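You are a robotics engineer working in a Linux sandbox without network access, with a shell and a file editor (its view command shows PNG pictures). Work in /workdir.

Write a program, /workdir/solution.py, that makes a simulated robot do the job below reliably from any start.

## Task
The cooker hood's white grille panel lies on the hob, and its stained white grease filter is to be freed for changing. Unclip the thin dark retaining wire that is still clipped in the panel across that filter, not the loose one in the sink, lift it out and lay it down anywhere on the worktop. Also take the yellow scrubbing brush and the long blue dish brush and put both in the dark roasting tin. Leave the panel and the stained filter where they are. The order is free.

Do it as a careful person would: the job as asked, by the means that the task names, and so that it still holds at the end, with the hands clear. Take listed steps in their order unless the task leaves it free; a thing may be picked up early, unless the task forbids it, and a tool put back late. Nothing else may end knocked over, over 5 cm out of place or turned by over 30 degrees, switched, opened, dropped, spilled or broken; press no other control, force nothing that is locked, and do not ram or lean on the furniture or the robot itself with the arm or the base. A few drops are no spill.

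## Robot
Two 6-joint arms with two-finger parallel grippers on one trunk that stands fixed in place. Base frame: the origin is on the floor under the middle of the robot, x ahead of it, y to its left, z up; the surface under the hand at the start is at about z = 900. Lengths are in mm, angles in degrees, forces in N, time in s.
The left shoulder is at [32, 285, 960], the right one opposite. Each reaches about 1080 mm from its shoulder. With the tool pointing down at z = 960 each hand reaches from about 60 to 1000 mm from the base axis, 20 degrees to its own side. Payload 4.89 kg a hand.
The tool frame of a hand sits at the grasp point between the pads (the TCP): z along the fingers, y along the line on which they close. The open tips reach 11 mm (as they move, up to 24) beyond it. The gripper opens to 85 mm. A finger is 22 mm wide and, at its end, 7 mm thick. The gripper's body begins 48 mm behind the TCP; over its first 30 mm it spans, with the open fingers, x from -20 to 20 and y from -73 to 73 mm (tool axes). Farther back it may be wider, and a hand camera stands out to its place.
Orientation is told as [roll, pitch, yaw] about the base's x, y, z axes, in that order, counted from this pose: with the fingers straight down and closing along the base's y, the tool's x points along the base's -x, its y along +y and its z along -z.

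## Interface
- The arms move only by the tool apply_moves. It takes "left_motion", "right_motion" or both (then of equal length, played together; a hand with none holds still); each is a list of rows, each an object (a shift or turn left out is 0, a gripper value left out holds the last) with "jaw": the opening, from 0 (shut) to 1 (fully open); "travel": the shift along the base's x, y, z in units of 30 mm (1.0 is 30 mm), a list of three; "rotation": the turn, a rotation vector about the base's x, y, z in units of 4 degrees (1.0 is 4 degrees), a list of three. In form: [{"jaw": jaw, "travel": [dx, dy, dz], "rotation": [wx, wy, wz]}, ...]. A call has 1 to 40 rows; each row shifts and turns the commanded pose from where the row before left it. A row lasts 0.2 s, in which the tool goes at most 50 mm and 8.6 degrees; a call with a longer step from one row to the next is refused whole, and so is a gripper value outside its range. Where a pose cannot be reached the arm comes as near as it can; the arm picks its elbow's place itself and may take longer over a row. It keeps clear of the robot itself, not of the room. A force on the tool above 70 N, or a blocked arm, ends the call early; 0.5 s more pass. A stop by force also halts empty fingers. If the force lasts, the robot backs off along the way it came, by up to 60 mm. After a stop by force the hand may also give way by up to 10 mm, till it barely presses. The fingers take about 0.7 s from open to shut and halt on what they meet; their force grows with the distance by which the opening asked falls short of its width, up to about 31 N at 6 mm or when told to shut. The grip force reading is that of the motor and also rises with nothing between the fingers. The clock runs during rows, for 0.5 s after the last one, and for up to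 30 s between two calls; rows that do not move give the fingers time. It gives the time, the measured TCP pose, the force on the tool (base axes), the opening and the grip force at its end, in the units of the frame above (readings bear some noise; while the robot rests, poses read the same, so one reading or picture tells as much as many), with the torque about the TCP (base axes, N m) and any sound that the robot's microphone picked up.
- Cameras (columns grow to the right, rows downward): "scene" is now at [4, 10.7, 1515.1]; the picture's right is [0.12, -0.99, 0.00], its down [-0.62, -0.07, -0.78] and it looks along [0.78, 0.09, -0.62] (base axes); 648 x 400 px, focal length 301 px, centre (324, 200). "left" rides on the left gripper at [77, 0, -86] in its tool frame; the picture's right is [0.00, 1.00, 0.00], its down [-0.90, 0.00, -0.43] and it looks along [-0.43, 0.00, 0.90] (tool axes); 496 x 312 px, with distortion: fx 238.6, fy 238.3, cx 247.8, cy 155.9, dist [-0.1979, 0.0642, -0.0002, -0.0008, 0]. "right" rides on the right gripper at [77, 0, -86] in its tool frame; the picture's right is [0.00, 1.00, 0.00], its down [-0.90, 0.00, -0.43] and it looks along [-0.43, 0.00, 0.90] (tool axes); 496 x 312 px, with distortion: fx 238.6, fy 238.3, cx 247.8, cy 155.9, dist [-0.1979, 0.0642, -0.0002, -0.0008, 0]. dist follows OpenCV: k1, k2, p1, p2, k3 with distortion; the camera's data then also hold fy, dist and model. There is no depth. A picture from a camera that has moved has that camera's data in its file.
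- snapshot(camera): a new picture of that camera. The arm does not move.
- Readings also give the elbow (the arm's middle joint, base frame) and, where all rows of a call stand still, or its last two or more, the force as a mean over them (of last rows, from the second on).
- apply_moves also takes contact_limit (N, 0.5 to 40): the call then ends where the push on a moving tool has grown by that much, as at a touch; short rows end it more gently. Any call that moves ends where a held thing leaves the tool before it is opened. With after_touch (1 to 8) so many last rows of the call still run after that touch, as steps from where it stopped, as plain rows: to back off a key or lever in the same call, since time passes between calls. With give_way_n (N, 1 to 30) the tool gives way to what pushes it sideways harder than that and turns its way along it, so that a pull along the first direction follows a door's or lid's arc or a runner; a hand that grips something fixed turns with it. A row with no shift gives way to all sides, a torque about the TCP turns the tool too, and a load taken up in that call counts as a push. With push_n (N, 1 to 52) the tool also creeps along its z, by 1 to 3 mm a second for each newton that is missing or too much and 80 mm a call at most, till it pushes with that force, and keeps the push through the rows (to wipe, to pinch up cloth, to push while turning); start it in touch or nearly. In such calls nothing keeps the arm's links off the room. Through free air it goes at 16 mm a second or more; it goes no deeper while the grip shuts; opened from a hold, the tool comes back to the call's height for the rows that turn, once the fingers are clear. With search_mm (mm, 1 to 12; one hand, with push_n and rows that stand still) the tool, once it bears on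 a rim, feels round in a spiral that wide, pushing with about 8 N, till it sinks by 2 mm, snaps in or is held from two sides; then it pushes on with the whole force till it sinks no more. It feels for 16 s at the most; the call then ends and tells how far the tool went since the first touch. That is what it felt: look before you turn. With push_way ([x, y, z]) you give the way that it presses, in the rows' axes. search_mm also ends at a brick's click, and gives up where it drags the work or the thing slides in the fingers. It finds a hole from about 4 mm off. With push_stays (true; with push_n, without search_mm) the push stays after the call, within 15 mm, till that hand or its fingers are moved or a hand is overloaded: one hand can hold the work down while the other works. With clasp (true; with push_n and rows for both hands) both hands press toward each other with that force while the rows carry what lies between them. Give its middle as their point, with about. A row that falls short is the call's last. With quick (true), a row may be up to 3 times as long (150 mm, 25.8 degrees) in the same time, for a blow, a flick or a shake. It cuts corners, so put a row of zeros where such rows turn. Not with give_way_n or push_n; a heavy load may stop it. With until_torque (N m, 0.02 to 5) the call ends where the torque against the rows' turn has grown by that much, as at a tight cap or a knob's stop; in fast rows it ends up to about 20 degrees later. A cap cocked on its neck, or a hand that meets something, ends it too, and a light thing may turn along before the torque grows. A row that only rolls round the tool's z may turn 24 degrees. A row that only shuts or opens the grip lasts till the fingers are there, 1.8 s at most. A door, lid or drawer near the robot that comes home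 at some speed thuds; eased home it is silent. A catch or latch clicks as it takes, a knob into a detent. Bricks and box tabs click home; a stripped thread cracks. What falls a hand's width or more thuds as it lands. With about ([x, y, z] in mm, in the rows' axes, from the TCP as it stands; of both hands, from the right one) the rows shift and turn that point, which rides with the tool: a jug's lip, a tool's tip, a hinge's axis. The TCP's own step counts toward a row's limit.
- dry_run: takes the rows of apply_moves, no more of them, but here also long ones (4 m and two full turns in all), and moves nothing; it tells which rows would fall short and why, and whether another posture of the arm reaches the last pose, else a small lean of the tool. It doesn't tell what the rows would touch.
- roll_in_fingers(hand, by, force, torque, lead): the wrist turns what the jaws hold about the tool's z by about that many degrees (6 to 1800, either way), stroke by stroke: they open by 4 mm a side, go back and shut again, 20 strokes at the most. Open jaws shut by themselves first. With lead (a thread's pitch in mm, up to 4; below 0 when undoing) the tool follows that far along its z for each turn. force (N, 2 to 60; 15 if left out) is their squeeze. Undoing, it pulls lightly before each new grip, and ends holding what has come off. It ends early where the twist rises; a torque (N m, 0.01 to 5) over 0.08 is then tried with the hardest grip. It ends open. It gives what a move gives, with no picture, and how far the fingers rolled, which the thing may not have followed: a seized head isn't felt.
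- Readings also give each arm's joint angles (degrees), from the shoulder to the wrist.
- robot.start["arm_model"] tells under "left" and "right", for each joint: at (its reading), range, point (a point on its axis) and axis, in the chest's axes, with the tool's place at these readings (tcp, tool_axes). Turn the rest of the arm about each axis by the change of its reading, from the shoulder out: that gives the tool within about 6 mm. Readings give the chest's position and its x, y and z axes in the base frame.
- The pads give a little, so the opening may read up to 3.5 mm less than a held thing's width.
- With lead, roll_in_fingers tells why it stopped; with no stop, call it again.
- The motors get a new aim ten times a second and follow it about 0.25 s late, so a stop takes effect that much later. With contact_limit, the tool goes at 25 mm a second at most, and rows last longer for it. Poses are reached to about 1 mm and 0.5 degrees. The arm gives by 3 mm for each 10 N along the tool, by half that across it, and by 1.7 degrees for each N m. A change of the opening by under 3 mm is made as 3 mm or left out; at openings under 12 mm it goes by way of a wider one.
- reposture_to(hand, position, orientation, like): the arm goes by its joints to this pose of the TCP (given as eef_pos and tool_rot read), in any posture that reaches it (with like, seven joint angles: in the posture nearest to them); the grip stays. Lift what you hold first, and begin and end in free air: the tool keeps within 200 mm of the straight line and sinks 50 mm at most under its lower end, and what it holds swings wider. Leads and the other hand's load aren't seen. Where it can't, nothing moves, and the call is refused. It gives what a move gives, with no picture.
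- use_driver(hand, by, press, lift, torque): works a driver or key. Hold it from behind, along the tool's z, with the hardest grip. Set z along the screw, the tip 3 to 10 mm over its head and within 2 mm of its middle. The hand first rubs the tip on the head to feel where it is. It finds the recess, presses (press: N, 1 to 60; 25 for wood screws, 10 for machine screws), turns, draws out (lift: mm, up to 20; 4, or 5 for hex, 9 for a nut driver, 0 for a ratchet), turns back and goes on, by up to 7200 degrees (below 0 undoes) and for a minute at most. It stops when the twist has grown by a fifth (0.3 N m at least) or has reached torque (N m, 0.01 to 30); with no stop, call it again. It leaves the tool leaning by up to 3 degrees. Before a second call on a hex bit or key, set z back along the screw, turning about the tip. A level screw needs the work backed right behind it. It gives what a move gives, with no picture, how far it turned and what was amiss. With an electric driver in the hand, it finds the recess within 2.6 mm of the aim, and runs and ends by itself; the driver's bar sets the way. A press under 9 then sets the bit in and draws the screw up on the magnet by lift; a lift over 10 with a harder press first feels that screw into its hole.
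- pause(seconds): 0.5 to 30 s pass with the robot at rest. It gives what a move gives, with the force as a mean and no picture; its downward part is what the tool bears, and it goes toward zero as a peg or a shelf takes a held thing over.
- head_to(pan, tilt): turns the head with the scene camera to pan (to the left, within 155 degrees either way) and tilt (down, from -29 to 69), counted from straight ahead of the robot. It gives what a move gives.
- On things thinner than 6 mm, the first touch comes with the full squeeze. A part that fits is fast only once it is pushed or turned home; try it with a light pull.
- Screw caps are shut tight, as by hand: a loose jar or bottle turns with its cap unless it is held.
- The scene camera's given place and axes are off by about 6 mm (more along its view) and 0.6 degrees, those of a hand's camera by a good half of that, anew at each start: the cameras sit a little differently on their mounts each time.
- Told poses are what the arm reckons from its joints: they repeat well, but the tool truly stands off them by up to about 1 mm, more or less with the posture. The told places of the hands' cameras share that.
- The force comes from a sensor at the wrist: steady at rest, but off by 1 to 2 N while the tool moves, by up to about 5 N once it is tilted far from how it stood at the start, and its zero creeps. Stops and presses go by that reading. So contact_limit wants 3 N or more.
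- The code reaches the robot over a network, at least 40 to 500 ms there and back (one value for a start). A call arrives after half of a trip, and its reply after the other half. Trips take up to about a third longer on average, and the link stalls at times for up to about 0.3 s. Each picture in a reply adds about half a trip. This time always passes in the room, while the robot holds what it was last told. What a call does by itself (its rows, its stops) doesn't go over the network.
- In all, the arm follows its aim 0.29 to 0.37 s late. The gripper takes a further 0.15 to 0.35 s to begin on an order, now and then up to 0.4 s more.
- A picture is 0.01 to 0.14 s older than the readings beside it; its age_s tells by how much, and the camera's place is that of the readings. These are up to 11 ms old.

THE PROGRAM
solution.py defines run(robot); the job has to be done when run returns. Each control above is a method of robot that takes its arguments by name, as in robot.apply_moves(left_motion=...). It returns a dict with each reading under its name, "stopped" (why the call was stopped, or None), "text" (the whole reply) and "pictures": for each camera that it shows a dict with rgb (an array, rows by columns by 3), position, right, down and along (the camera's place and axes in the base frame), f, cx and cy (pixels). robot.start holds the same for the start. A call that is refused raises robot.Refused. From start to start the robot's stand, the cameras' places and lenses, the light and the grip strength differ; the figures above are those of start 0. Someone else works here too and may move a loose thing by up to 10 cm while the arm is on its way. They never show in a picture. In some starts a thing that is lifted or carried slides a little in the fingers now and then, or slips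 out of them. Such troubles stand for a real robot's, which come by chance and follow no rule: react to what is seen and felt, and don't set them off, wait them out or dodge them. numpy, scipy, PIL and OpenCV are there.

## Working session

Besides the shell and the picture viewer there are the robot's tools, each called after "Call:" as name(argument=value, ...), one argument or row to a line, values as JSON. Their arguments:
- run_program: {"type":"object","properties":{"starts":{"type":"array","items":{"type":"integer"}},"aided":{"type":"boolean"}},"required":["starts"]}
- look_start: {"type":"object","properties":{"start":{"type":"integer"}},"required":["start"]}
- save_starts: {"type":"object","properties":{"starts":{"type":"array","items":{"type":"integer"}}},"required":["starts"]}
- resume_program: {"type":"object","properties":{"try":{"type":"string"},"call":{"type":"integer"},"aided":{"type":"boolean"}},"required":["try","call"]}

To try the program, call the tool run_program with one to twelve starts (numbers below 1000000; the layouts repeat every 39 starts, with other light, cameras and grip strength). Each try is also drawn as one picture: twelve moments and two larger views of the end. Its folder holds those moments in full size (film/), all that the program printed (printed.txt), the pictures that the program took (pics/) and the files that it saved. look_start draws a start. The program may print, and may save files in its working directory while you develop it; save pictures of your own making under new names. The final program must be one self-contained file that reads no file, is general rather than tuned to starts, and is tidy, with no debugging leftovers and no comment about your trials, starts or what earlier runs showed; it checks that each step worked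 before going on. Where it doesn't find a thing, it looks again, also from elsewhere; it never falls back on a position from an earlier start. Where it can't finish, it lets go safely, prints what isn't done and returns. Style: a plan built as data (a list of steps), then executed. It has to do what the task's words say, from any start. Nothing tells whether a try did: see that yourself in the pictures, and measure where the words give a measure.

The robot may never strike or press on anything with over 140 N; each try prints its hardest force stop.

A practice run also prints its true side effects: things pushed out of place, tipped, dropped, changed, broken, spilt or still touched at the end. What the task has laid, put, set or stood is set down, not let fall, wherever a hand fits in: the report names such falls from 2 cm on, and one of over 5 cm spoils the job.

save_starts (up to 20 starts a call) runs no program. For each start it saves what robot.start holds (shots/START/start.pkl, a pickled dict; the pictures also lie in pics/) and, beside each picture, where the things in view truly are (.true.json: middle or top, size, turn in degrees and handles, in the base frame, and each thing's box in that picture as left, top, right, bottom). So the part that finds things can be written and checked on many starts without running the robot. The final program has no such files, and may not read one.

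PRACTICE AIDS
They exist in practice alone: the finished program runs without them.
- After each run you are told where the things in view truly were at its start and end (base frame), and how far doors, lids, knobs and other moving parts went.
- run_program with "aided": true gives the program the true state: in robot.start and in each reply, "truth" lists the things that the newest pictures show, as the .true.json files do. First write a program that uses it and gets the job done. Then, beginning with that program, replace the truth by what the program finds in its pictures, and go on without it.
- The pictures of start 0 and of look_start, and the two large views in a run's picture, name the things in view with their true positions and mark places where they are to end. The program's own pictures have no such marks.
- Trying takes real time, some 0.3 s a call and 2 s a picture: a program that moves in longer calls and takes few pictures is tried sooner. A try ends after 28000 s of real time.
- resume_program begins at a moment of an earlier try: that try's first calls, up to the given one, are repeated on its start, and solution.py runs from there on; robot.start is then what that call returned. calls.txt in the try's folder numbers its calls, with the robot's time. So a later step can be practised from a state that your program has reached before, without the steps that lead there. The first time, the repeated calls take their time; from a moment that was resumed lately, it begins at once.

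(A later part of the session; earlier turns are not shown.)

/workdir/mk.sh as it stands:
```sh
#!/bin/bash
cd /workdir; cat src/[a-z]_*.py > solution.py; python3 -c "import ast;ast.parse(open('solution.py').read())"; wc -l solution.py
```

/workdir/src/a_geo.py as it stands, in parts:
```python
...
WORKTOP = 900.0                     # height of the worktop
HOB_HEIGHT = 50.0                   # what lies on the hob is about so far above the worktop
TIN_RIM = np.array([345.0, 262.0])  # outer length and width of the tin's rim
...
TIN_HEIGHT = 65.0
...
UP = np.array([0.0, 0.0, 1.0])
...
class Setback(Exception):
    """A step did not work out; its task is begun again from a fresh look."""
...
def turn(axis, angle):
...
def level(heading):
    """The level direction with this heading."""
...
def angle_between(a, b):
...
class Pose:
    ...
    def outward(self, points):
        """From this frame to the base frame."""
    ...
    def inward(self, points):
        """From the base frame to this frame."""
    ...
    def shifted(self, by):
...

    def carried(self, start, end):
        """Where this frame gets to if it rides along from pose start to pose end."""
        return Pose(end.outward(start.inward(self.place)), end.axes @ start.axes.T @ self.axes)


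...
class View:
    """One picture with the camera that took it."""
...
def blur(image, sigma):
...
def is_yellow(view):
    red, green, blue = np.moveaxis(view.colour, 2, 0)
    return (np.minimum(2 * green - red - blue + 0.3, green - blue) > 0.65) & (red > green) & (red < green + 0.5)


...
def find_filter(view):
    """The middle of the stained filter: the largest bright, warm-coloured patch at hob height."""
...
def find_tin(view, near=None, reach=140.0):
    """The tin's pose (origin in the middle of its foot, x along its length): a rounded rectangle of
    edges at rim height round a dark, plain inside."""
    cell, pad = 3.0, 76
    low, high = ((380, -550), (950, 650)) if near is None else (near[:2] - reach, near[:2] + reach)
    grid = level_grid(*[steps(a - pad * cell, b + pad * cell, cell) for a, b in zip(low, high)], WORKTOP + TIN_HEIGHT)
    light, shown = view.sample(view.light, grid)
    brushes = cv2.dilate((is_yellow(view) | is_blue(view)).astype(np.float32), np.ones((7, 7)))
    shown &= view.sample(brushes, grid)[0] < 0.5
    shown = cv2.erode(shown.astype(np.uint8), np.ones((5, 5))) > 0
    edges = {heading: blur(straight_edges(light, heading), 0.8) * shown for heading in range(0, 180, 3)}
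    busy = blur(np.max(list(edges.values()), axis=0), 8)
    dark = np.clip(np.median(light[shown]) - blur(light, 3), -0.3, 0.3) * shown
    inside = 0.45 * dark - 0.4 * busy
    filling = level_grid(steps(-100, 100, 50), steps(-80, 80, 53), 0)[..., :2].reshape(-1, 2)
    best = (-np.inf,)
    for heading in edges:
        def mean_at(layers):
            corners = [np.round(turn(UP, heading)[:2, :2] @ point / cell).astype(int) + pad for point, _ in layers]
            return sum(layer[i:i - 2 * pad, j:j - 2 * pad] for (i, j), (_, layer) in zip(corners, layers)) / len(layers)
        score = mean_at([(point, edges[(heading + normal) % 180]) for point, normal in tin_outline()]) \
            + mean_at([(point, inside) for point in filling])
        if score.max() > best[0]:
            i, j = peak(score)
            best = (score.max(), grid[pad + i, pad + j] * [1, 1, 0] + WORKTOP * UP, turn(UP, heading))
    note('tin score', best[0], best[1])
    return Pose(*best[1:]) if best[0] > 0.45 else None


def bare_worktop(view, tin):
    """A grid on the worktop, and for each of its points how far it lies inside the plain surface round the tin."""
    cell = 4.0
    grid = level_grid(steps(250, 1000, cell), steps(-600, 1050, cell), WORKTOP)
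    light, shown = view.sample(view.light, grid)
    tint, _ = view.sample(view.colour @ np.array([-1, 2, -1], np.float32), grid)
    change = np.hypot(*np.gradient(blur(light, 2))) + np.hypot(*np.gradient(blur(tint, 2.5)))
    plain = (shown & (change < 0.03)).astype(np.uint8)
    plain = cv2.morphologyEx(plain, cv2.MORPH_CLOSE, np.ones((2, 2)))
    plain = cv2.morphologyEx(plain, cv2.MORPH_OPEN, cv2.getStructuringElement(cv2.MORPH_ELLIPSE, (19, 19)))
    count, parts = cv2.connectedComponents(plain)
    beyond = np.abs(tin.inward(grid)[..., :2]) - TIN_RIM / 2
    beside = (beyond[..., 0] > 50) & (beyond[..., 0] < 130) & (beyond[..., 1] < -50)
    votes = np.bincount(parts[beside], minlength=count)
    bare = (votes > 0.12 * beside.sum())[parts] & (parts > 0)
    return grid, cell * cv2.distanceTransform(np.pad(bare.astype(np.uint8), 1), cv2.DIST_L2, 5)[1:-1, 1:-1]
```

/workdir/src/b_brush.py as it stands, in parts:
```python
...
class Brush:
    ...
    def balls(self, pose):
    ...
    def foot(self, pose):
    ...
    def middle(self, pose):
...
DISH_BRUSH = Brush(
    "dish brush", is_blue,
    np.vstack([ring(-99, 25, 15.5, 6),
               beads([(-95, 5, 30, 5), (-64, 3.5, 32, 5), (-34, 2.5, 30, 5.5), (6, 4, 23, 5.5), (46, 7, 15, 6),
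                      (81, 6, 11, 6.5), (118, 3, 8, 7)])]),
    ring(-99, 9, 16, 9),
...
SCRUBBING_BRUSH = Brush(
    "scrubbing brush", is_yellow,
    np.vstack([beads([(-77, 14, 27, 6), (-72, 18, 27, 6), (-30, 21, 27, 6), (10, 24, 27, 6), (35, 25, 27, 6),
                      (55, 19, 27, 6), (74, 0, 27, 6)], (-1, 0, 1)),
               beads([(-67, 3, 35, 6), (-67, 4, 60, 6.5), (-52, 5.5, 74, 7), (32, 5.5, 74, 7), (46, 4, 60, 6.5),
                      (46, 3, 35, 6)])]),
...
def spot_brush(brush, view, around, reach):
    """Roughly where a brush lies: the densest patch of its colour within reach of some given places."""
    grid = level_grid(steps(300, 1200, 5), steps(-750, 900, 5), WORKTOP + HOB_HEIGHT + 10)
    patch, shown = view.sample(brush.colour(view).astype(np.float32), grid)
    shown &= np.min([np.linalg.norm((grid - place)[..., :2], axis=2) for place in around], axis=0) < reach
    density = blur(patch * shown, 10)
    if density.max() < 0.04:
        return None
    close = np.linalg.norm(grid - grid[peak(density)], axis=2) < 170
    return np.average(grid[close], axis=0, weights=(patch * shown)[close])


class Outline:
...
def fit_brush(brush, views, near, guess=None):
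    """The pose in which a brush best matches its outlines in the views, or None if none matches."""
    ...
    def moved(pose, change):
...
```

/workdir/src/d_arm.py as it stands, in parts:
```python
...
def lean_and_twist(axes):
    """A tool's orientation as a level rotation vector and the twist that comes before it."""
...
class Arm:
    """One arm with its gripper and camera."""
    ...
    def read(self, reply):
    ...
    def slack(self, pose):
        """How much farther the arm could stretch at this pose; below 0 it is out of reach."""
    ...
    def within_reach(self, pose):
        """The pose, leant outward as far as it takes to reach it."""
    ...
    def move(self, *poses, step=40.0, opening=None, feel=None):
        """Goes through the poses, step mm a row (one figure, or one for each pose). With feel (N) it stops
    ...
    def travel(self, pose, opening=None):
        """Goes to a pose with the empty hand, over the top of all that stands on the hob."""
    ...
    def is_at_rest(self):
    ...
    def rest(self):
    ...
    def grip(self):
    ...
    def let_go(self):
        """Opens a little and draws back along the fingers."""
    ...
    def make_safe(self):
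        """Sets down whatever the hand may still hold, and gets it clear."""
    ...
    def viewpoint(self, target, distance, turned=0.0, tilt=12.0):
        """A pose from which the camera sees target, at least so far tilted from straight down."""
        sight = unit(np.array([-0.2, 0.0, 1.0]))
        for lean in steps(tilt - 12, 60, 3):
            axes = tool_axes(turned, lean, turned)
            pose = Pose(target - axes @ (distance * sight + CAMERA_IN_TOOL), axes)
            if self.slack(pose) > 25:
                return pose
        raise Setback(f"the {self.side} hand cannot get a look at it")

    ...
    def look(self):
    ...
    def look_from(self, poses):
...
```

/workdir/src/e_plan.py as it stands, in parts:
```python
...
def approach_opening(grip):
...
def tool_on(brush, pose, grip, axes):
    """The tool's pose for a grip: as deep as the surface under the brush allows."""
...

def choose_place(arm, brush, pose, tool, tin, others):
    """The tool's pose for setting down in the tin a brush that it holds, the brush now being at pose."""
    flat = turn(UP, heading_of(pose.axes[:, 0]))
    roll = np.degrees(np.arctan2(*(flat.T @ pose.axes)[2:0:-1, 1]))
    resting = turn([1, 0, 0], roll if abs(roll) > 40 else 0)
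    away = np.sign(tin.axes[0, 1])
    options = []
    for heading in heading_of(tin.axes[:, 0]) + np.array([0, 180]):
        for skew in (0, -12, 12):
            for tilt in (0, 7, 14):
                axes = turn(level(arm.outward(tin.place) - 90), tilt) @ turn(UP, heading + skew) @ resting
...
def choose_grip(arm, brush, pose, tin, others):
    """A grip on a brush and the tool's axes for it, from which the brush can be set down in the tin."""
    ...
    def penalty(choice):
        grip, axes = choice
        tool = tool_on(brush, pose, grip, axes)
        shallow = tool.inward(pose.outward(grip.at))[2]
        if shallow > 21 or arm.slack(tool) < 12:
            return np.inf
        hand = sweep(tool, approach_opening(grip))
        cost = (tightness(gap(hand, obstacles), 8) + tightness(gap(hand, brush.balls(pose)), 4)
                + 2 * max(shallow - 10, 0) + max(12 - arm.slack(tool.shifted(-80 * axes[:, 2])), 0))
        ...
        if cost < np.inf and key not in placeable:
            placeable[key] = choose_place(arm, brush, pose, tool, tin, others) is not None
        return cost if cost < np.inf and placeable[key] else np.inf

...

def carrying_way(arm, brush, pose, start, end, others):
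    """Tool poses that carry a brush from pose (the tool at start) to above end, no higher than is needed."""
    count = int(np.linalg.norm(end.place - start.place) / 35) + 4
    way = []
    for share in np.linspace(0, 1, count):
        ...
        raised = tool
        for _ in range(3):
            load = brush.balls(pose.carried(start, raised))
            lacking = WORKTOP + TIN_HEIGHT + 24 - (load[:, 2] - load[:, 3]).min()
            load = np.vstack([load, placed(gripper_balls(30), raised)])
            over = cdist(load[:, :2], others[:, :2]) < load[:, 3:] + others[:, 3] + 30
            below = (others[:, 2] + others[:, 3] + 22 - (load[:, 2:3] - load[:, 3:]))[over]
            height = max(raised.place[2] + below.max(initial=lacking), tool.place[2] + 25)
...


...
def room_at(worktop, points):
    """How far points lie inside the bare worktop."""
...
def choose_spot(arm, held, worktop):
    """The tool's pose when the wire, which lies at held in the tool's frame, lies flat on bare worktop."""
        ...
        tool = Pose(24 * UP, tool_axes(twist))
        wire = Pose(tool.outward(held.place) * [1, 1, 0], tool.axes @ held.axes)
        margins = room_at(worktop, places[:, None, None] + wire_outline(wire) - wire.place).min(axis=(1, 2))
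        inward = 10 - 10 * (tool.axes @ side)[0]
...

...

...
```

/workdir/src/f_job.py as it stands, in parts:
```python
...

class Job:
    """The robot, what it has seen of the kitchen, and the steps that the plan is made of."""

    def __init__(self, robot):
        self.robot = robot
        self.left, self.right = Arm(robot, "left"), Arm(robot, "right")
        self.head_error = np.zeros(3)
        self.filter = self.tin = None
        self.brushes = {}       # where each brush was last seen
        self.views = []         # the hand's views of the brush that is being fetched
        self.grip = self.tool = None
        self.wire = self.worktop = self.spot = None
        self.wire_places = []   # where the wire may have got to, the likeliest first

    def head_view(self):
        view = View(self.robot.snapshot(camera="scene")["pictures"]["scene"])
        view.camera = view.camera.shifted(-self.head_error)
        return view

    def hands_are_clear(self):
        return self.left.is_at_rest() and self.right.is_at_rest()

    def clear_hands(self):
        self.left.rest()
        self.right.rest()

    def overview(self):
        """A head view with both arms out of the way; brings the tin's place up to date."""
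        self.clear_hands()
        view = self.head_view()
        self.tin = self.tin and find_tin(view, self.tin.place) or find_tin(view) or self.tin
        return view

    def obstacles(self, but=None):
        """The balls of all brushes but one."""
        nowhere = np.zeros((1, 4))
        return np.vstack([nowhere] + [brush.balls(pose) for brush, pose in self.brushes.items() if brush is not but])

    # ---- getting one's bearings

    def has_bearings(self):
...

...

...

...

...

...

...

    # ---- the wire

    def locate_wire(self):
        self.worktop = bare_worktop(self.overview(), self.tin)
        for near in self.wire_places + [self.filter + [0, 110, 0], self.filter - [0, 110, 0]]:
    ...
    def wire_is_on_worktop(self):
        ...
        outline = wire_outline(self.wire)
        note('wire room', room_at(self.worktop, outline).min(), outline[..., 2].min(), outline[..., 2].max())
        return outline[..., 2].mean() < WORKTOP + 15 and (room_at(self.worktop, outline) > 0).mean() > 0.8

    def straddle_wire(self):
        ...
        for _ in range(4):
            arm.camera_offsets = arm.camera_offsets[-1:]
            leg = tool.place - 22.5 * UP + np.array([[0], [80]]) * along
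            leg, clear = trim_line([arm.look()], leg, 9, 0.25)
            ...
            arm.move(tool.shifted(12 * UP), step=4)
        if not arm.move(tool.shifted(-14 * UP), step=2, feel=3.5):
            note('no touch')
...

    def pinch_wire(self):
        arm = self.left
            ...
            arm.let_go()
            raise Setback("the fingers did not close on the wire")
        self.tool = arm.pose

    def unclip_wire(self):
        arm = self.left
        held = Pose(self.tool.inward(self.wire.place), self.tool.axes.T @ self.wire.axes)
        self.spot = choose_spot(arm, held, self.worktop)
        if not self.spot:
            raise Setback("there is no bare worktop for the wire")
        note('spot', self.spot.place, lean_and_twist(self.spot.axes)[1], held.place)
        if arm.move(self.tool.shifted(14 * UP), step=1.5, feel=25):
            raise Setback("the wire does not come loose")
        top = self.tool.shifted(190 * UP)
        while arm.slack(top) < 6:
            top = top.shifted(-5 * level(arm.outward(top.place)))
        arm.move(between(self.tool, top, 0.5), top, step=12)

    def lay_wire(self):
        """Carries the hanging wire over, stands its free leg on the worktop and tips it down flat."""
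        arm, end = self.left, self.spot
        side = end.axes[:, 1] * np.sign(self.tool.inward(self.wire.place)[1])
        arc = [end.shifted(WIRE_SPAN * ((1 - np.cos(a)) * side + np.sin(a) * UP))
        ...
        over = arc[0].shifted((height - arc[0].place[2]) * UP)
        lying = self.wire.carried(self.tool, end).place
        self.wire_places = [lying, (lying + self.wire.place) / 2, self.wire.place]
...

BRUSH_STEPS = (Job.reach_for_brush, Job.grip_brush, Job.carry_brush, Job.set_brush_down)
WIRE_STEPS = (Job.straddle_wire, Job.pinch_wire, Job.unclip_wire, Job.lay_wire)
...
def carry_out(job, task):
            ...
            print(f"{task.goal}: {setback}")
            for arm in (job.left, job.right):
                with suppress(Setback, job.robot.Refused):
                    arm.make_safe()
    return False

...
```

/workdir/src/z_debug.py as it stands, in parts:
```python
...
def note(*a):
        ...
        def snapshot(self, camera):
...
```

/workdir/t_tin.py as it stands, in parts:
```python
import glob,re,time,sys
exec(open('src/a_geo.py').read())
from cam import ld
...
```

View /workdir/v/a.png

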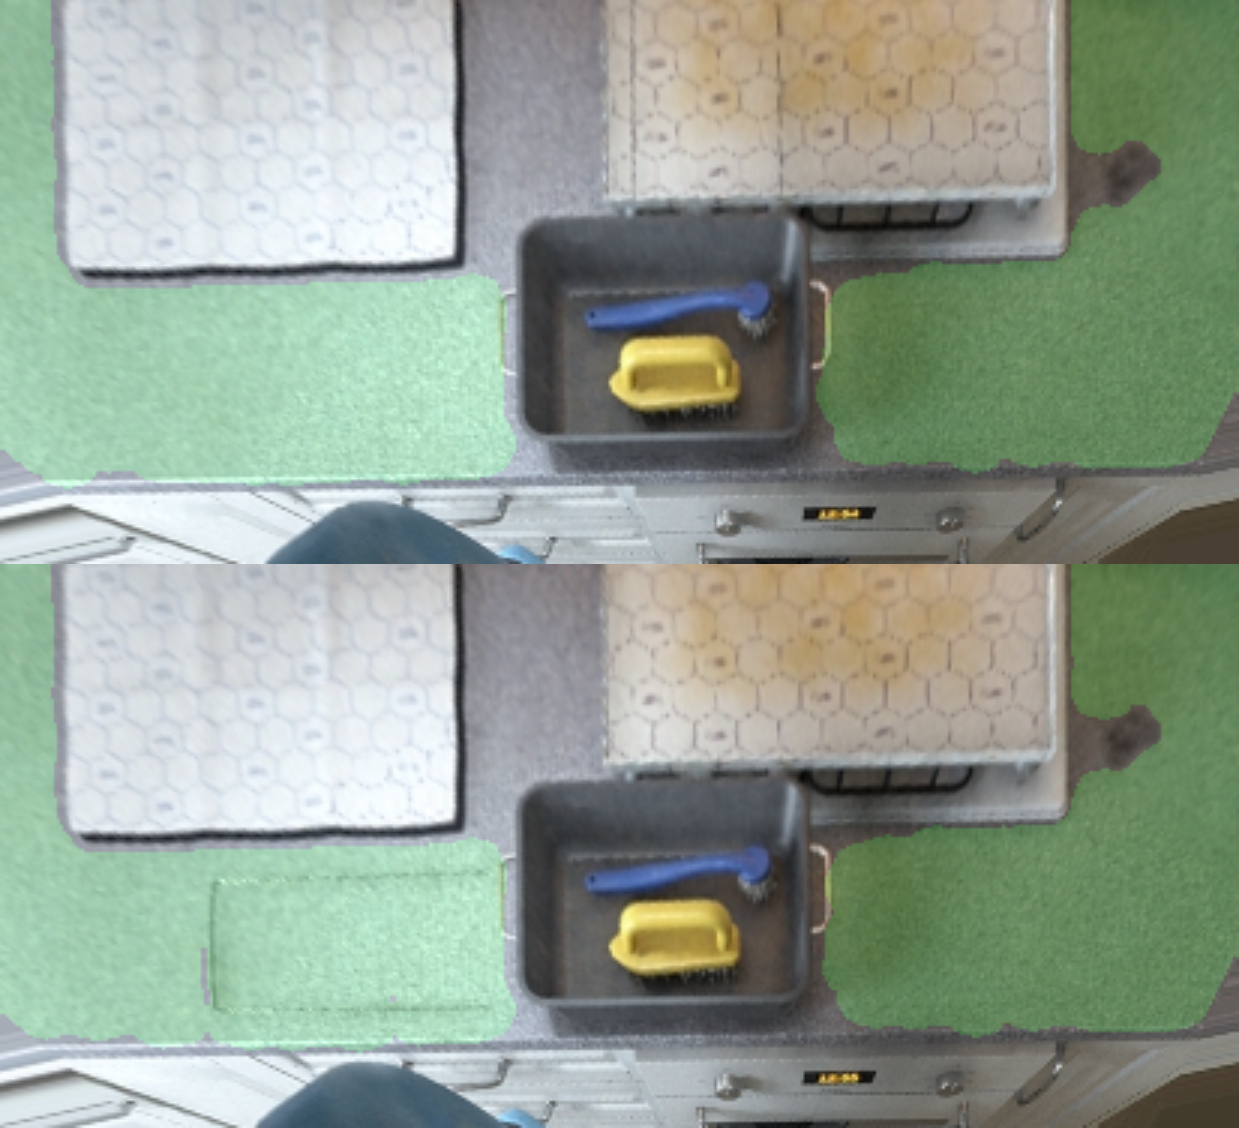

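```bash
cd /workdir; cat > ed.py <<'E'
def sub(f,a,b,c=1):
    f='/workdir/src/'+f; s=open(f).read(); assert s.count(a)>=1,(f,a); open(f,'w').write(s.replace(a,b) if c==0 else s.replace(a,b,c))
def cut(f,a,b,new):
    f='/workdir/src/'+f; s=open(f).read(); i=s.index(a); j=s.index(b,i) if b else len(s); open(f,'w').write(s[:i]+new+s[j:])
E
python3 - <<'E'
from ed import *
sub('a_geo.py','''    return (np.minimum(2 * green - red - blue + 0.3, green - blue) > 0.65) & (red > green) & (red < green + 0.5)''',
'''    return (2 * green - red - blue > 0.33) & (red > green - 0.02) & (red < green + 0.5)''')
sub('a_geo.py','''    best = (-np.inf,)
''','''    unmoved = 0 if near is None else 0.05 * (np.linalg.norm((grid - near)[pad:-pad, pad:-pad, :2], axis=2) < 12)
    best = (-np.inf,)
''')
sub('a_geo.py','''            + mean_at([(point, inside) for point in filling])''','''            + mean_at([(point, inside) for point in filling]) + unmoved''')
sub('a_geo.py','''np.gradient(blur(light, 2))''','''np.gradient(blur(cv2.medianBlur(light, 3), 2))''')
sub('b_brush.py','WORKTOP + HOB_HEIGHT + 10)','WORKTOP + HOB_HEIGHT + 25)')
sub('b_brush.py','''    -45.0)
''','''    -45.0)

BRUSHES = (DISH_BRUSH, SCRUBBING_BRUSH)
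''')
sub('d_arm.py','[-0.2, 0.0, 1.0]','[-0.25, 0.0, 1.0]')
sub('e_plan.py','TIN_HEIGHT + 24 -','TIN_HEIGHT + 32 -')
sub('e_plan.py','others[:, 3] + 22 -','others[:, 3] + 26 -')
cut('f_job.py','class Job:','    # ---- the wire','''class Job:
    """The robot, what it has seen of the kitchen, and the steps that the plan is made of."""

    def __init__(self, robot):
        self.robot = robot
        self.left, self.right = Arm(robot, "left"), Arm(robot, "right")
        self.head_error = np.zeros(3)
        self.filter = self.tin = self.wire = None
        self.worktops = []      # the bare worktop at each look for the wire
        self.wire_places = []   # where the wire may have got to, the likeliest first
        self.brushes = {}       # the poses of the brushes that lie somewhere
        self.views = {}         # the hand's views of them
        self.grip = None        # the grip chosen on a brush, with the tool's axes for it
        self.held = None        # the pose of the thing in the hand, in the tool's frame
        self.spot = None        # the tool's pose for setting it down

    def hands_are_clear(self):
        return self.left.is_at_rest() and self.right.is_at_rest()

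    def clear_hands(self):
        self.left.rest()
        self.right.rest()

    def recover(self):
        """Lets go safely, and trusts nothing that was seen of the brushes."""
        self.brushes.clear()
        for arm in (self.left, self.right):
            with suppress(Setback, self.robot.Refused):
                arm.make_safe()

    def head_view(self):
        view = View(self.robot.snapshot(camera="scene")["pictures"]["scene"])
        view.camera = view.camera.shifted(-self.head_error)
        return view

    def overview(self):
        """A head view with both arms out of the way, by which the tin is followed too."""
        self.clear_hands()
        view = self.head_view()
        self.follow_tin(view)
        return view

    def follow_tin(self, view):
        """Brings the poses of the tin and of what lies in it up to date; tells whether it has moved."""
        tin = find_tin(view, self.tin.place) or self.tin
        if tin.axes[:, 0] @ self.tin.axes[:, 0] < 0:
            tin = Pose(tin.place, turn(UP, 180) @ tin.axes)
        if np.linalg.norm(tin.place - self.tin.place) < 14 and angle_between(tin.axes[:, 0], self.tin.axes[:, 0]) < 7:
            return False
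        note('TIN MOVED', tin.place)
        for brush, pose in self.brushes.items():
            if lies_in_tin(brush, pose, self.tin):
                self.brushes[brush] = pose.carried(self.tin, tin)
        self.tin = tin
        return True

    def obstacles(self, but=None):
        """The balls of all brushes but one."""
        nowhere = np.zeros((1, 4))
        return np.vstack([nowhere] + [brush.balls(pose) for brush, pose in self.brushes.items() if brush is not but])

    # ---- getting one's bearings

    def has_bearings(self):
        return self.filter is not None and self.tin is not None

    def find_filter_and_tin(self):
        self.clear_hands()
        for pan, tilt in ((12, 42), (35, 42), (-15, 45)):
            self.robot.head_to(pan=pan, tilt=tilt)
            view = self.head_view()
            self.filter, self.tin = find_filter(view), find_tin(view)
            if self.has_bearings():
                return
        raise Setback("the filter and the tin are not both in sight")

    def true_head_camera(self):
        """Measures the tin from close by, which tells by how much the head's camera is off."""
        before = self.tin
        view, = self.right.look_from([self.right.viewpoint(before.place + TIN_HEIGHT * UP, 380)])
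        close = find_tin(view, before.place, 39)
        self.overview()
        if close and self.tin is before:
            self.head_error = before.place - close.place
            self.tin = close
        note('head error', self.head_error)

    # ---- the brushes

    def search_brush(self, brush):
        """Yields rough places of a brush: from the head, then from the hand over each part of the work."""
        view = self.overview()
        yield spot_brush(brush, view, [self.filter, self.tin.place], 480)
        for place in (self.filter, self.tin.place, (self.filter + self.tin.place) / 2 - [100, 300, 0]):
            view, = self.right.look_from([self.right.viewpoint(place, 400)])
            yield spot_brush(brush, view, [place], 450)

    def locate_brush(self, brush):
        self.brushes.pop(brush, None)
        for near in self.search_brush(brush):
            for turns in ((-30, 30), (0, 50)) if near is not None else ():
                views = self.right.look_from([self.right.viewpoint(near, 320, turned, 18) for turned in turns])
                pose = fit_brush(brush, views, near)
                if pose:
                    self.brushes[brush], self.views[brush] = pose, views
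                    return
                closer = spot_brush(brush, views[-1], [near], 250)
                near = near if closer is None else closer
        raise Setback(f"the {brush.name} is not to be seen")

    def is_in_tin(self, brush):
        self.locate_brush(brush)
        return lies_in_tin(brush, self.brushes[brush], self.tin)

    def locate_other_brush(self, brush):
        for other in BRUSHES:
            if other is not brush and other not in self.brushes:
                with suppress(Setback):
                    self.locate_brush(other)

    def follow_brush(self, brush):
        """Takes one more view and brings the brush's pose up to date; tells the tool's pose for the grip."""
        self.views[brush].append(self.right.look())
        pose = fit_brush(brush, self.views[brush], brush.middle(self.brushes[brush]), self.brushes[brush])
        if not pose:
            raise Setback(f"the {brush.name} is no longer where it was")
        self.brushes[brush] = pose
        return tool_on(brush, pose, *self.grip)

    def reach_for_brush(self, brush):
        arm = self.right
        self.grip = choose_grip(arm, brush, self.brushes[brush], self.tin, self.obstacles(brush))
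        if not self.grip:
            raise Setback(f"there is no way to take hold of the {brush.name}")
        tool = tool_on(brush, self.brushes[brush], *self.grip)
        note('grip', self.grip[0].at, tool.place, *lean_and_twist(tool.axes))
        arm.travel(arm.within_reach(tool.shifted(-80 * tool.axes[:, 2])), approach_opening(self.grip[0]))
        tool = self.follow_brush(brush)
        arm.move(tool.shifted(-60 * tool.axes[:, 2]), step=15)
        if arm.move(tool.shifted(-14 * tool.axes[:, 2]), tool, step=(4, 1.5), feel=3.5):
            if np.linalg.norm(arm.pose.place - tool.place) > 12:
                raise Setback(f"the fingers met something above the {brush.name}")
            arm.move(arm.pose.shifted(4 * UP), step=3)

    def grip_brush(self, brush):
        arm = self.right
        if np.linalg.norm(self.follow_brush(brush).place - arm.pose.place) > 15:
            raise Setback(f"the {brush.name} is not between the fingers")
        arm.grip()
        if not -9 < arm.opening - self.grip[0].width < 9:
            arm.let_go()
            raise Setback(f"the fingers did not close on the {brush.name}")
        self.held = self.brushes.pop(brush).seen_from(arm.pose)

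    def carry_brush(self, brush):
        """Brings the brush over its place in the tin, and follows the tin if that is moved meanwhile."""
        arm = self.right
        self.follow_tin(self.head_view())
        for _ in range(3):
            self.spot = choose_place(arm, brush, self.held, self.tin, self.obstacles())
            if not self.spot:
                raise Setback("there is no place for it in the tin")
            way = carrying_way(arm, brush, self.held, self.spot, self.obstacles())
            note('place', self.spot.place, *lean_and_twist(self.spot.axes), [round(p.place[2]) for p in way])
            arm.move(*way, step=[12] + [24] * (len(way) - 1))
            if not self.follow_tin(self.head_view()):
                return

    def set_brush_down(self, brush):
        arm = self.right
        for _ in range(3):
            above, end = arm.pose, self.spot
            touched = arm.move(end.shifted(25 * UP), end.shifted(-18 * UP), step=(5, 2.5), feel=4.5)
            if not self.follow_tin(self.head_view()) and touched and arm.pose.place[2] < end.place[2] + 35:
                arm.let_go()
                return
            arm.move(above, step=12)
            self.carry_brush(brush)
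        raise Setback("it does not come down on the tin's floor")

''')
sub('a_geo.py','''    def carried(self''','''    def seen_from(self, frame):
        """This pose in another frame."""
        return Pose(frame.inward(self.place), frame.axes.T @ self.axes)

    def bearing(self, held):
        """The pose of a thing whose pose in this frame is held."""
        return Pose(self.outward(held.place), self.axes @ held.axes)

    def carried(self''')
sub('a_geo.py','''        return Pose(end.outward(start.inward(self.place)), end.axes @ start.axes.T @ self.axes)''','''        return end.bearing(self.seen_from(start))''')
sub('e_plan.py','''def choose_place(arm, brush, pose, tool, tin, others):
    """The tool's pose for setting down in the tin a brush that it holds, the brush now being at pose."""
''','''def lies_in_tin(brush, pose, tin):
    inside = np.abs(tin.inward(pose.outward(brush.body[:, :3]))[:, :2]) < TIN_RIM / 2 - 8
    return bool(inside.all()) and brush.foot(pose) < WORKTOP + 30


def choose_place(arm, brush, tool, held, tin, others):
    """The tool's pose for setting down in the tin a brush that it holds, the tool now being at tool."""
    pose = tool.bearing(held)
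''')
sub('e_plan.py','choose_place(arm, brush, pose, tool, tin, others) is not None','choose_place(arm, brush, tool, pose.seen_from(tool), tin, others) is not None')
sub('f_job.py','choose_place(arm, brush, self.held,','choose_place(arm, brush, arm.pose, self.held,')
sub('e_plan.py','''def carrying_way(arm, brush, pose, start, end, others):
    """Tool poses that carry a brush from pose (the tool at start) to above end, no higher than is needed."""
''','''def carrying_way(arm, brush, held, end, others):
    """Tool poses that carry a brush to above end, no higher than is needed."""
    start = arm.pose
''')
sub('e_plan.py','brush.balls(pose.carried(start, raised))','brush.balls(raised.bearing(held))')
sub('e_plan.py','''        wire = Pose(tool.outward(held.place) * [1, 1, 0], tool.axes @ held.axes)
''','''        wire = Pose(tool.outward(held.place) * [1, 1, 0], tool.axes @ held.axes)
''')
sub('f_job.py','self.worktop = bare_worktop(self.overview(), self.tin)','''view = self.overview()
        self.worktops.append(bare_worktop(view, self.tin))''')
sub('f_job.py','''        note('wire room', room_at(self.worktop, outline).min(), outline[..., 2].min(), outline[..., 2].max())
        return outline[..., 2].mean() < WORKTOP + 15 and (room_at(self.worktop, outline) > 0).mean() > 0.8''',
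'''        room = np.max([room_at(worktop, outline) for worktop in self.worktops], axis=0)
        note('wire room', room.min(), outline[..., 2].min(), outline[..., 2].max())
        return outline[..., 2].mean() < WORKTOP + 15 and (room > 0).mean() > 0.8''')
sub('f_job.py','''            arm.camera_offsets = arm.camera_offsets[-1:]
''','')
cut('f_job.py','''        if not arm.move(tool.shifted(-14 * UP), step=2''','    def pinch_wire','''        if arm.move(tool.shifted(5 * UP), tool.shifted(-11 * UP), step=(2, 0.6), feel=3.5):
            tool = Pose(np.r_[tool.place[:2], arm.pose.place[2] + 1], tool.axes)
            arm.move(tool.shifted(3 * UP))
        arm.move(tool, step=4)
        note('side', tool.inward(arm.pose.place))

''')
sub('f_job.py','''            raise Setback("the fingers did not close on the wire")
        self.tool = arm.pose
''','''            raise Setback("the fingers did not close on the wire")
        self.held = self.wire.seen_from(arm.pose)
''')
cut('f_job.py','    def unclip_wire','    def lay_wire','''    def unclip_wire(self):
        arm, start = self.left, self.left.pose
        self.spot = choose_spot(arm, self.held, self.worktops[-1])
        if not self.spot:
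            raise Setback("there is no bare worktop for the wire")
        note('spot', self.spot.place, lean_and_twist(self.spot.axes)[1], self.held.place)
        if arm.move(start.shifted(14 * UP), step=1.5, feel=25):
            raise Setback("the wire does not come loose")
        top = start.shifted(190 * UP)
        while arm.slack(top) < 6:
            top = top.shifted(-5 * level(arm.outward(top.place)))
        arm.move(top, step=12)

''')
sub('f_job.py','np.sign(self.tool.inward(self.wire.place)[1])','np.sign(self.held.place[1])')
sub('f_job.py','self.wire.carried(self.tool, end).place','end.outward(self.held.place)')
sub('f_job.py','''            for arm in (job.left, job.right):
                with suppress(Setback, job.robot.Refused):
                    arm.make_safe()
''','''            job.recover()
''')
sub('f_job.py','BRUSH_STEPS = (Job.reach','BRUSH_STEPS = (Job.locate_other_brush, Job.reach')
E
./mk.sh; python3 t_f.py; cat t_br.py | head -40
```

```text
1240 solution.py
[440.3 133.4 975. ]
   fit scrubbing brush 0.28 [460.6 143.6 956.1] [ 0.2  0.1 90.3] 914.02
   fit scrubbing brush 0.29 [461.3 140.8 953.5] [ 0.8 -5.7 91.7] 905.07
[np.float64(0.7082672485435141)]
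[np.float64(0.8422184371155121)]
exec(open('dev.py').read())
ims=[]
for d in sorted(glob.glob('runs/01[02]_*')):
    s=int(d.split('start')[1]); o=np.array(OFF[LAY[s]]); print(d,o)
    sc=View(ld(d+'/pics/000_scene.png'))
    for br,ids in((DISH_BRUSH,(7,8)),(SCRUBBING_BRUSH,(7,14))):
        near=spot_brush(br,sc,[np.array([860,-50,0])+o,np.array([505,150,0])+o],450)
        ps=[ld(f'{d}/s_{i:02d}_right.pkl') for i in ids]; vs=[View(p,42) for p in ps]
        t=time.time(); P=fit_brush(br,vs,near); print('     near',near-o,round(time.time()-t,1))
        if P and s in(0,4): ims+=[overlay(p,v,br.balls(P)[:len(br.body)],k=1) for p,v in zip(ps,vs)]
tile(ims,4)
```

```bash
cd /workdir; python3 - <<'E'
from ed import *
sub('e_plan.py','brush.foot(pose) < WORKTOP + 30','brush.foot(pose) < WORKTOP + 50')
E
./mk.sh; cat > sm.sh <<'E'
#!/bin/bash
# summary of a run log
for d in "$@"; do echo "== $d"; grep -E "TRUE|fit |PRINT|wire |grip |place|spot|miss|side|head error|TIN|stopped|heard|Trace|Error" $d/log.txt | sed -E 's/\.0([],\)])/\1/g; s/ l\[[^]]*\]//; s/stopped in row ([0-9]+) \((left|right) hand\): the force on the tool chan.*/TOUCH\1/; s/\[[0-9]+, [0-9]+, [0-9]+, [0-9]+[0-9, ]*\]//; s/^ +//' | cut -c1-${W:-190}; done
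E
chmod +x sm.sh
```

```text
1240 solution.py
```

Call:
run_program(
  starts=[5,7,10],
  aided=true,
)

```text
start 5: the program ran to its end; ended at 263 s after 101 calls; force stops 0; side effects: none; picture: runs/015_start5/film.png
truly, at the start (base frame, mm): hood grille panel middle [882.0, 0.0, 998.0], turned -90.0 degrees; scrubbing brush middle [837.0, -120.0, 991.0], turned 0.0 degrees; roasting tin middle [505.0, 200.0, 932.0], turned -90.0 degrees; dish brush middle [917.0, -167.0, 990.0], turned -92.0 degrees; oven mode dial middle [347.0, 142.0, 806.0], turned to 0.0 degrees (shut 0.0, open 270.0); retaining wire middle [861.0, 147.0, 954.0], turned -90.0 degrees
truly, at the end (base frame, mm): hood grille panel middle [882.0, 0.0, 998.0], turned -90.0 degrees; scrubbing brush middle [465.0, 201.0, 946.0], turned 90.0 degrees; roasting tin middle [505.0, 200.0, 932.0], turned -90.0 degrees; dish brush middle [570.0, 197.0, 924.0], turned -92.0 degrees
truly, parts that move: oven mode dial turns from 0 (shut) to 270 (open) degrees: 0 at the start, 0 to 0 on the way, 0 at the end; front left knob turns from 0 (shut) to 170 (open) degrees: 0 at the start, 0 to 0 on the way, 0 at the end; left slide bolt slides from 0 (shut) to 12 (open) mm: 0 at the start, 0 to 0 on the way, 0 at the end; spray trigger turns from 0 (shut) to 20 (open) degrees: -0 at the start, -0 to -0 on the way, -0 at the end; back left knob turns from 0 (shut) to 170 (open) degrees: 0 at the start, 0 to 0 on the way, 0 at the end; back right knob turns from 0 (shut) to 170 (open) degrees: 0 at the start, 0 to 0 on the way, 0 at the end; front right knob turns from 0 (shut) to 170 (open) degrees: 0 at the start, 0 to 0 on the way, 0 at the end; top drawer unit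 drawer slides from 0 (shut) to 475 (open) mm: 0 at the start, 0 to 0 on the way, 0 at the end
Done. cpu 16

start 7: the program ran to its end; ended at 334 s after 163 calls; force stops 0; side effects: none; picture: runs/015_start7/film.png
truly, at the start (base frame, mm): hood grille panel middle [932.0, 0.0, 998.0], turned -90.0 degrees; scrubbing brush middle [887.0, -120.0, 991.0], turned 0.0 degrees; roasting tin middle [555.0, 200.0, 932.0], turned -90.0 degrees; dish brush middle [967.0, -167.0, 990.0], turned -92.0 degrees; oven temperature dial middle [397.0, -198.0, 806.0], turned to 0.0 degrees (shut 0.0, open 260.0); oven mode dial middle [397.0, 142.0, 806.0], turned to 0.0 degrees (shut 0.0, open 270.0)
truly, at the end (base frame, mm): hood grille panel middle [932.0, 0.0, 998.0], turned -90.0 degrees; scrubbing brush middle [517.0, 199.0, 946.0], turned 87.0 degrees; roasting tin middle [555.0, 200.0, 932.0], turned -90.0 degrees; dish brush middle [625.0, 190.0, 924.0], turned -97.0 degrees
truly, parts that move: oven temperature dial turns from 0 (shut) to 260 (open) degrees: 0 at the start, 0 to 0 on the way, 0 at the end; oven mode dial turns from 0 (shut) to 270 (open) degrees: 0 at the start, 0 to 0 on the way, 0 at the end; front left knob turns from 0 (shut) to 170 (open) degrees: 0 at the start, 0 to 0 on the way, 0 at the end; left slide bolt slides from 0 (shut) to 12 (open) mm: 0 at the start, 0 to 0 on the way, -0 at the end; spray trigger turns from 0 (shut) to 20 (open) degrees: -0 at the start, -0 to -0 on the way, -0 at the end; back left knob turns from 0 (shut) to 170 (open) degrees: 0 at the start, 0 to 0 on the way, 0 at the end; back right knob turns from 0 (shut) to 170 (open) degrees: 0 at the start, 0 to 0 on the way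, 0 at the end; front right knob turns from 0 (shut) to 170 (open) degrees: 0 at the start, 0 to 0 on the way, 0 at the end
put the dish brush in the tin: it slipped out of the fingers
put the scrubbing brush in the tin: the scrubbing brush is no longer where it was
put the scrubbing brush in the tin: the scrubbing brush is no longer where it was
Done. cpu 22

start 10: the program ran to its end; ended at 288 s after 135 calls; force stops 1, the hardest at 70 N; side effects: none; picture: runs/015_start10/film.png
truly, at the start (base frame, mm): hood grille panel middle [932.0, 0.0, 998.0], turned -90.0 degrees; scrubbing brush middle [887.0, -120.0, 991.0], turned 0.0 degrees; roasting tin middle [555.0, 200.0, 932.0], turned -90.0 degrees; dish brush middle [967.0, -167.0, 990.0], turned -92.0 degrees
truly, at the end (base frame, mm): hood grille panel middle [932.0, 0.0, 998.0], turned -90.0 degrees; scrubbing brush middle [506.0, 190.0, 946.0], turned 90.0 degrees; roasting tin middle [555.0, 200.0, 932.0], turned -90.0 degrees; dish brush middle [612.0, 187.0, 924.0], turned -93.0 degrees
truly, parts that move: oven mode dial turns from 0 (shut) to 270 (open) degrees: 0 at the start, 0 to 0 on the way, 0 at the end; front left knob turns from 0 (shut) to 170 (open) degrees: 0 at the start, 0 to 0 on the way, 0 at the end; left slide bolt slides from 0 (shut) to 12 (open) mm: 0 at the start, 0 to 0 on the way, -0 at the end; spray trigger turns from 0 (shut) to 20 (open) degrees: -0 at the start, -0 to -0 on the way, -0 at the end; back left knob turns from 0 (shut) to 170 (open) degrees: 0 at the start, 0 to 0 on the way, 0 at the end; back right knob turns from 0 (shut) to 170 (open) degrees: 0 at the start, 0 to 0 on the way, 0 at the end; front right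 knob turns from 0 (shut) to 170 (open) degrees: 0 at the start, 0 to 0 on the way, 0 at the end; top drawer unit drawer slides from 0 (shut) to 475 (open) mm: 0 at the start, 0 to 0 on the way, 0 at the end
put the scrubbing brush in the tin: the scrubbing brush is no longer where it was
unclip the wire and lay it on the worktop: stopped in row 1 (left hand): the force on the tool passed its limit at 70 N (the readings are from after the stop); the commanded pose is now the measured one
Done. cpu 21
```

```bash
cd /workdir; ./sm.sh runs/015_start7 runs/015_start10; grep -A14 "STEP straddle" runs/015_start10/log.txt | cut -c1-170 | head -20
```

```text
== runs/015_start7
PIC 1 scene TRUE scrubbing brush ([887, -120, 991], 0, 0) TRUE roasting tin ([555, 200, 932], -90, 0) TRUE dish brush ([967, -167, 990], -92, 10)
head error [-9.  3.  0.]
PIC 5 right TRUE retaining wire ([911, 147, 954], -90, 0)
fit dish brush 0.34 [ 969.1 -169.8  994.7] [ 6.4 -6.6 86.1] 960.09
fit scrubbing brush 0.2 [ 887.3 -119.1  999.5] [1.  2.4 0.6] 954.71
grip (-18, 0, 27) [ 968.9 -180.4  998.7] [  5.  -17.3   0. ] 85.03
fit dish brush 0.9 [ 964.5 -168.5  999.9] [ 5.7 -6.4 85.9] 965.78
fit dish brush 0.86 [ 963.5 -169.  1000.8] [ 8.4 -7.9 86.8] 963.72
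PIC 12 scene TRUE dish brush ([970, -167, 989], -94, 10)
place [617.8 176.8 930.1] [ -3.1 -25.5   0. ] 86.72 
r t48.9 [ 964.5 -179.7 1056.4] tw85 F[-0.4 -0.5 -0.5] o0.0 19.3  stopped in row 5 (right hand): the held thing left the tool; the comma 
PRINT put the dish brush in the tin: it slipped out of the fingers
PIC 13 scene TRUE dish brush ([978, -157, 969], -97, 1)
fit dish brush 0.4 [ 979.  -160.   975.1] [ 3.5  4.1 81.2] 945.16
fit scrubbing brush 0.18 [ 887.5 -119.3  999.1] [0.1 1.6 0.7] 955.17
grip (-18, 0, 27) [ 977.9 -169.6  981. ] [  5.  -17.3   0. ] 83.48
fit dish brush 0.88 [ 975.5 -158.9  978.7] [ 3.4  4.8 80.8] 947.36
fit dish brush 0.84 [ 974.8 -158.7  979.4] [ 6.4  3.9 81.3] 949.7
PIC 21 scene TRUE dish brush ([980, -157, 969], -99, 1)
place [616.7 177.4 930.2] [ 10.3 -23.3   0. ] 89.16 
PIC 22 scene TRUE dish brush ([623, 192, 1009], -95, 8)
r t104.0 [617.  177.2 938.2] tw89 F[-0.4 -0.6  0.5] o18.9 23.5 {'contact_limit': 4.5} TOUCH23
PIC 23 scene TRUE dish brush ([623, 191, 924], -97, 4)
PIC 24 scene TRUE dish brush ([625, 190, 924], -97, 0)
fit dish brush 0.55 [623.3 187.9 934.2] [-14.9   3.1  83.2] 906.37
fit scrubbing brush 0.19 [ 887.2 -119.2  999. ] [0.6 3.1 0.4] 953.35
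grip (-8, 0, 74) [ 884.5 -119.6 1031.3] [ -2.1 -11.8   0. ] 0.78
fit scrubbing brush 0.25 [ 887.5 -119.5  998.3] [-0.1  3.3  0.2] 952.34
fit scrubbing brush 1.91 [ 887.9 -119.4  997.6] [-0.3  3.6  0.2] 951.36
PRINT put the scrubbing brush in the tin: the scrubbing brush is no longer where it was
fit scrubbing brush 0.21 [ 886.2 -119.4  999.7] [-0.1  2.3  0.6] 954.88
fit dish brush 0.55 [622.9 188.4 934.6] [-15.1   3.2  83.1] 906.5
grip (-8, 0, 74) [ 883.1 -119.4 1031.9] [ -2.1 -11.8   0. ] 0.93
fit scrubbing brush 0.25 [ 887.6 -119.7  998.6] [-0.1  3.3  0.4] 952.69
fit scrubbing brush 1.91 [ 888.1 -119.5  997.7] [-0.3  3.4  0.5] 951.65
PRINT put the scrubbing brush in the tin: the scrubbing brush is no longer where it was
fit scrubbing brush 0.19 [ 886.7 -119.5  999.2] [0.9 2.6 0.4] 954.12
fit dish brush 0.52 [623.1 188.6 934.3] [-14.7   3.7  82.8] 905.1
grip (-8, 0, 74) [ 883.8 -120.1 1031.5] [ 3.1 -8.5  0. ] 0.05
fit scrubbing brush 0.26 [ 887.2 -119.8  998.4] [-0.1  2.5  0.5] 953.46
fit scrubbing brush 0.9 [ 887.9 -119.6  997.3] [-0.2  2.9  0.6] 951.9
PIC 48 scene TRUE scrubbing brush ([887, -120, 991], 0, 1)
place [518.1 194.5 979.9] [11.6  2.6 -0. ] 86.6 
PIC 49 scene TRUE scrubbing brush ([518, 199, 1031], 87, 3)
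r t232.4 [518.3 194.2 990.7] tw87 F[-0.5 -0.4 -0.5] o25.9 24.3 {'contact_limit': 4.5} TOUCH23
PIC 50 scene TRUE scrubbing brush ([517, 199, 950], 87, 3)
PIC 51 scene TRUE scrubbing brush ([517, 199, 946], 87, 0)
fit scrubbing brush 0.2 [516.5 198.9 959.4] [-0.8  3.1 85.9] 913.74
fit dish brush 0.54 [622.9 188.2 934. ] [-14.2   3.7  82.9] 904.84
wire 0.9 [907.3 146.1 954.8] [179.6  -0.4  -0.6]
wire room 0.0 952.74 956.91
miss 1.04 0.94 [823.2 235.5 976. ] 0.49
miss 0.34 0.96 [823.2 235.  976. ] -0.05
l t288.2 [823.3 235.1 972.1] tw0 F[ 0.2 -0.2  1.1] o14.7 0.0 {'contact_limit': 3.5} TOUCH23
side [-0.1  0.  -0.7]
l t291.9 [823.2 234.7 973.5] tw-0 F[-0.2  0.1  2.9] o2.1 17.5   ['heard: pop']
spot [473.4 587.7 924. ] 90.0 [-84.3 -88.6  17.9]
l t312.8 [473.8 588.1 924.6] tw90 F[ 0.  -0.1  0.3] o2.1 17.3 {'contact_limit': 3.5} TOUCH8
PIC 64 left TRUE retaining wire ([563, 676, 902], 0, 0)
wire 0.78 [561.5 674.1 903.5] [-0.1  3.  88.3]
wire room 31.86 893.49 913.6
PRINT Done.
== runs/015_start10
PIC 1 scene TRUE scrubbing brush ([887, -120, 991], 0, 0) TRUE roasting tin ([555, 200, 932], -90, 0) TRUE dish brush ([967, -167, 990], -92, 10)
head error [-3. 21.  0.]
PIC 5 right TRUE retaining wire ([911, 147, 954], -90, 0)
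fit dish brush 0.34 [ 970.7 -172.   991. ] [ 6.6 -6.2 85.6] 957.07
fit scrubbing brush 0.17 [ 888.  -121.5  996.8] [0.1 2.9 0.4] 951.34
grip (-18, 0, 27) [ 970.5 -182.6  995.1] [  4.9 -17.3   0. ] 84.72
fit dish brush 0.48 [ 966.3 -171.3  995.7] [ 7.  -7.6 87. ] 959.29
fit dish brush 0.52 [ 965.2 -171.5  997. ] [ 8.3 -8.1 87.2] 959.46
PIC 12 scene TRUE dish brush ([969, -167, 990], -95, 10)
place [606.3 174.7 930.1] [ -2.4 -25.3   0. ] 89.08 
PIC 13 scene TRUE dish brush ([610, 189, 1012], -92, 7)
r t64.0 [605.7 174.6 936.2] tw89 F[-0.2  0.1  0.8] o18.5 40.0 {'contact_limit': 4.5} TOUCH25
PIC 14 scene TRUE dish brush ([610, 188, 924], -93, 6)
PIC 15 scene TRUE dish brush ([612, 187, 924], -93, 0)
fit dish brush 0.46 [611.1 183.3 933.1] [-14.    5.   86.3] 901.1
fit scrubbing brush 0.18 [ 887.9 -121.1  996.3] [0.2 3.3 0.4] 950.38
grip (-8, 0, 74) [ 885.3 -121.2 1028.6] [ -2.1 -11.8   0. ] 0.73
fit scrubbing brush 0.26 [ 888.3 -121.1  995.7] [-0.   3.3  0.3] 949.82
fit scrubbing brush 1.96 [ 888.8 -121.   994.8] [-0.1  3.3  0.5] 948.85
PRINT put the scrubbing brush in the tin: the scrubbing brush is no longer where it was
fit scrubbing brush 0.19 [ 887.4 -121.   996.5] [0.1 3.5 0.4] 950.38
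fit dish brush 0.47 [611.4 184.  932.1] [-13.    5.2  86.1] 899.5
grip (-8, 0, 74) [ 884.9 -121.1 1028.7] [ 3.1 -8.5  0. ] 0.02
fit scrubbing brush 0.29 [ 888.1 -121.1  995.7] [-0.3  3.3  0.4] 949.69
fit scrubbing brush 1.01 [ 888.6 -120.8  994.6] [-0.3  3.3  0.7] 948.67
place [505.9 186.9 979.6] [12.   3.2 -0. ] 89.32 
PIC 32 scene TRUE scrubbing brush ([505, 189, 1035], 90, 3)
r t154.2 [506.3 186.9 987.2] tw89 F[ 0.8  0.1 -0.6] o26.0 40.1 {'contact_limit': 4.5} TOUCH24
PIC 33 scene TRUE scrubbing brush ([506, 190, 950], 90, 3)
PIC 34 scene TRUE scrubbing brush ([506, 190, 946], 90, 0)
fit scrubbing brush 0.19 [506.4 187.9 956. ] [-0.2  3.5 88.1] 909.92
fit dish brush 0.46 [611.2 184.5 932.7] [-13.5   6.   85.9] 898.4
wire 0.87 [907.  147.1 955.5] [-0.1  0.4  0.6]
wire room 0.0 953.93 957.14
miss -0.23 0.94 [821.1 236.2 978.5] 0.56
l t207.0 [820.8 236.1 972.2] tw1 F[-0.2  0.4  2. ] o15.1 0.1 {'contact_limit': 3.5} TOUCH30
l t207.9 [821.1 235.8 973.9] tw1 F[-0.7  1.1  1.1] o15.1 0.0  stopped in row 1 (left hand): the force on the tool passed its limit a 
PRINT unclip the wire and lay it on the worktop: stopped in row 1 (left hand): the force on the tool passed its limit at 70 N (the readings are from after the stop); the commanded pose is no
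wire 0.89 [904.4 147.4 956.3] [-0.1  0.   0.7]
wire room 0.0 956.19 956.5
miss -0.46 0.94 [823.3 236.6 978.7] 0.89
l t237.7 [823.8 236.7 972. ] tw1 F[-0.4  0.8  0.7] o15.1 0.3 {'contact_limit': 3.5} TOUCH30
side [-0.4  0.1 -0.9]
spot [459.9 579.9 924. ] 90.0 [-80.1 -90.1  17.4]
l t248.0 [823.8 236.8 986.4] tw1 F[-0.4  0.2 -0.3] o2.1 14.4 {'contact_limit': 25}  ['heard: pop']
l t266.3 [459.5 579.6 924.4] tw90 F[-1.3  0.5  1.1] o2.1 14.3 {'contact_limit': 3.5} TOUCH9
PIC 51 left TRUE retaining wire ([549, 666, 902], 0, 0)
wire 0.81 [544.2 663.  904.6] [-0.7  1.3 89.6]
wire room 35.55 899.28 909.98
PRINT Done.
   STEP straddle_wire
l t198.4 [ 821.6  236.2 1048.6] l[-0.1 -0.2] tw0 F[-0.1  0.3  0.1] o15.1 0.0   
l t200.2 [821.1 236.  994.5] l[-0.1 -0.2] tw0 F[-0.5  0.7  0.3] o15.1 0.1   
   PIC 44 left
   fingers -9.3 6.95 0.17
   miss -0.23 0.94 [821.1 236.2 978.5] 0.56
l t207.0 [820.8 236.1 972.2] l[0.4 0. ] tw1 F[-0.2  0.4  2. ] o15.1 0.1 {'contact_limit': 3.5} stopped in row 30 (left hand): the force on the tool changed by as muc 
l t207.9 [821.1 235.8 973.9] l[ 0.3 -0.2] tw1 F[-0.7  1.1  1.1] o15.1 0.0  stopped in row 1 (left hand): the force on the tool passed its limit a 
   PRINT unclip the wire and lay it on the worktop: stopped in row 1 (left hand): the force on the tool passed its limit at 70 N (the readings are from after the stop); t
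l t209.2 [820.9 235.8 974.1] l[ 0.3 -0.2] tw1 F[-0.8  0.9  0.3] o31.3 0.0   
l t210.7 [ 820.9  235.8 1043.9] l[ 0.3 -0.2] tw1 F[-0.3  1.7  0.1] o31.3 0.0   
l t215.7 [ 290.5  469.1 1320.2] l[ 0.  -0.3] tw0 F[0.  0.1 0.6] o31.3 0.0   
   PIC 45 scene
   tin score 0.77 [552. 189. 900.]
l t221.0 [ 865.7  147.2 1110.8] l[ -0.1 -14.6] tw0 F[0.7 1.4 0.8] o85.3 0.0   
--
   STEP straddle_wire
l t229.3 [ 822.5  236.8 1048.3] l[-0.1  0.1] tw1 F[-0.1  0.5  0.7] o15.1 0.0   
l t231.0 [824.  236.2 995. ] l[-0.1 -0. ] tw1 F[-0.7  0.5  0.2] o15.1 0.0   
   PIC 49 left
```

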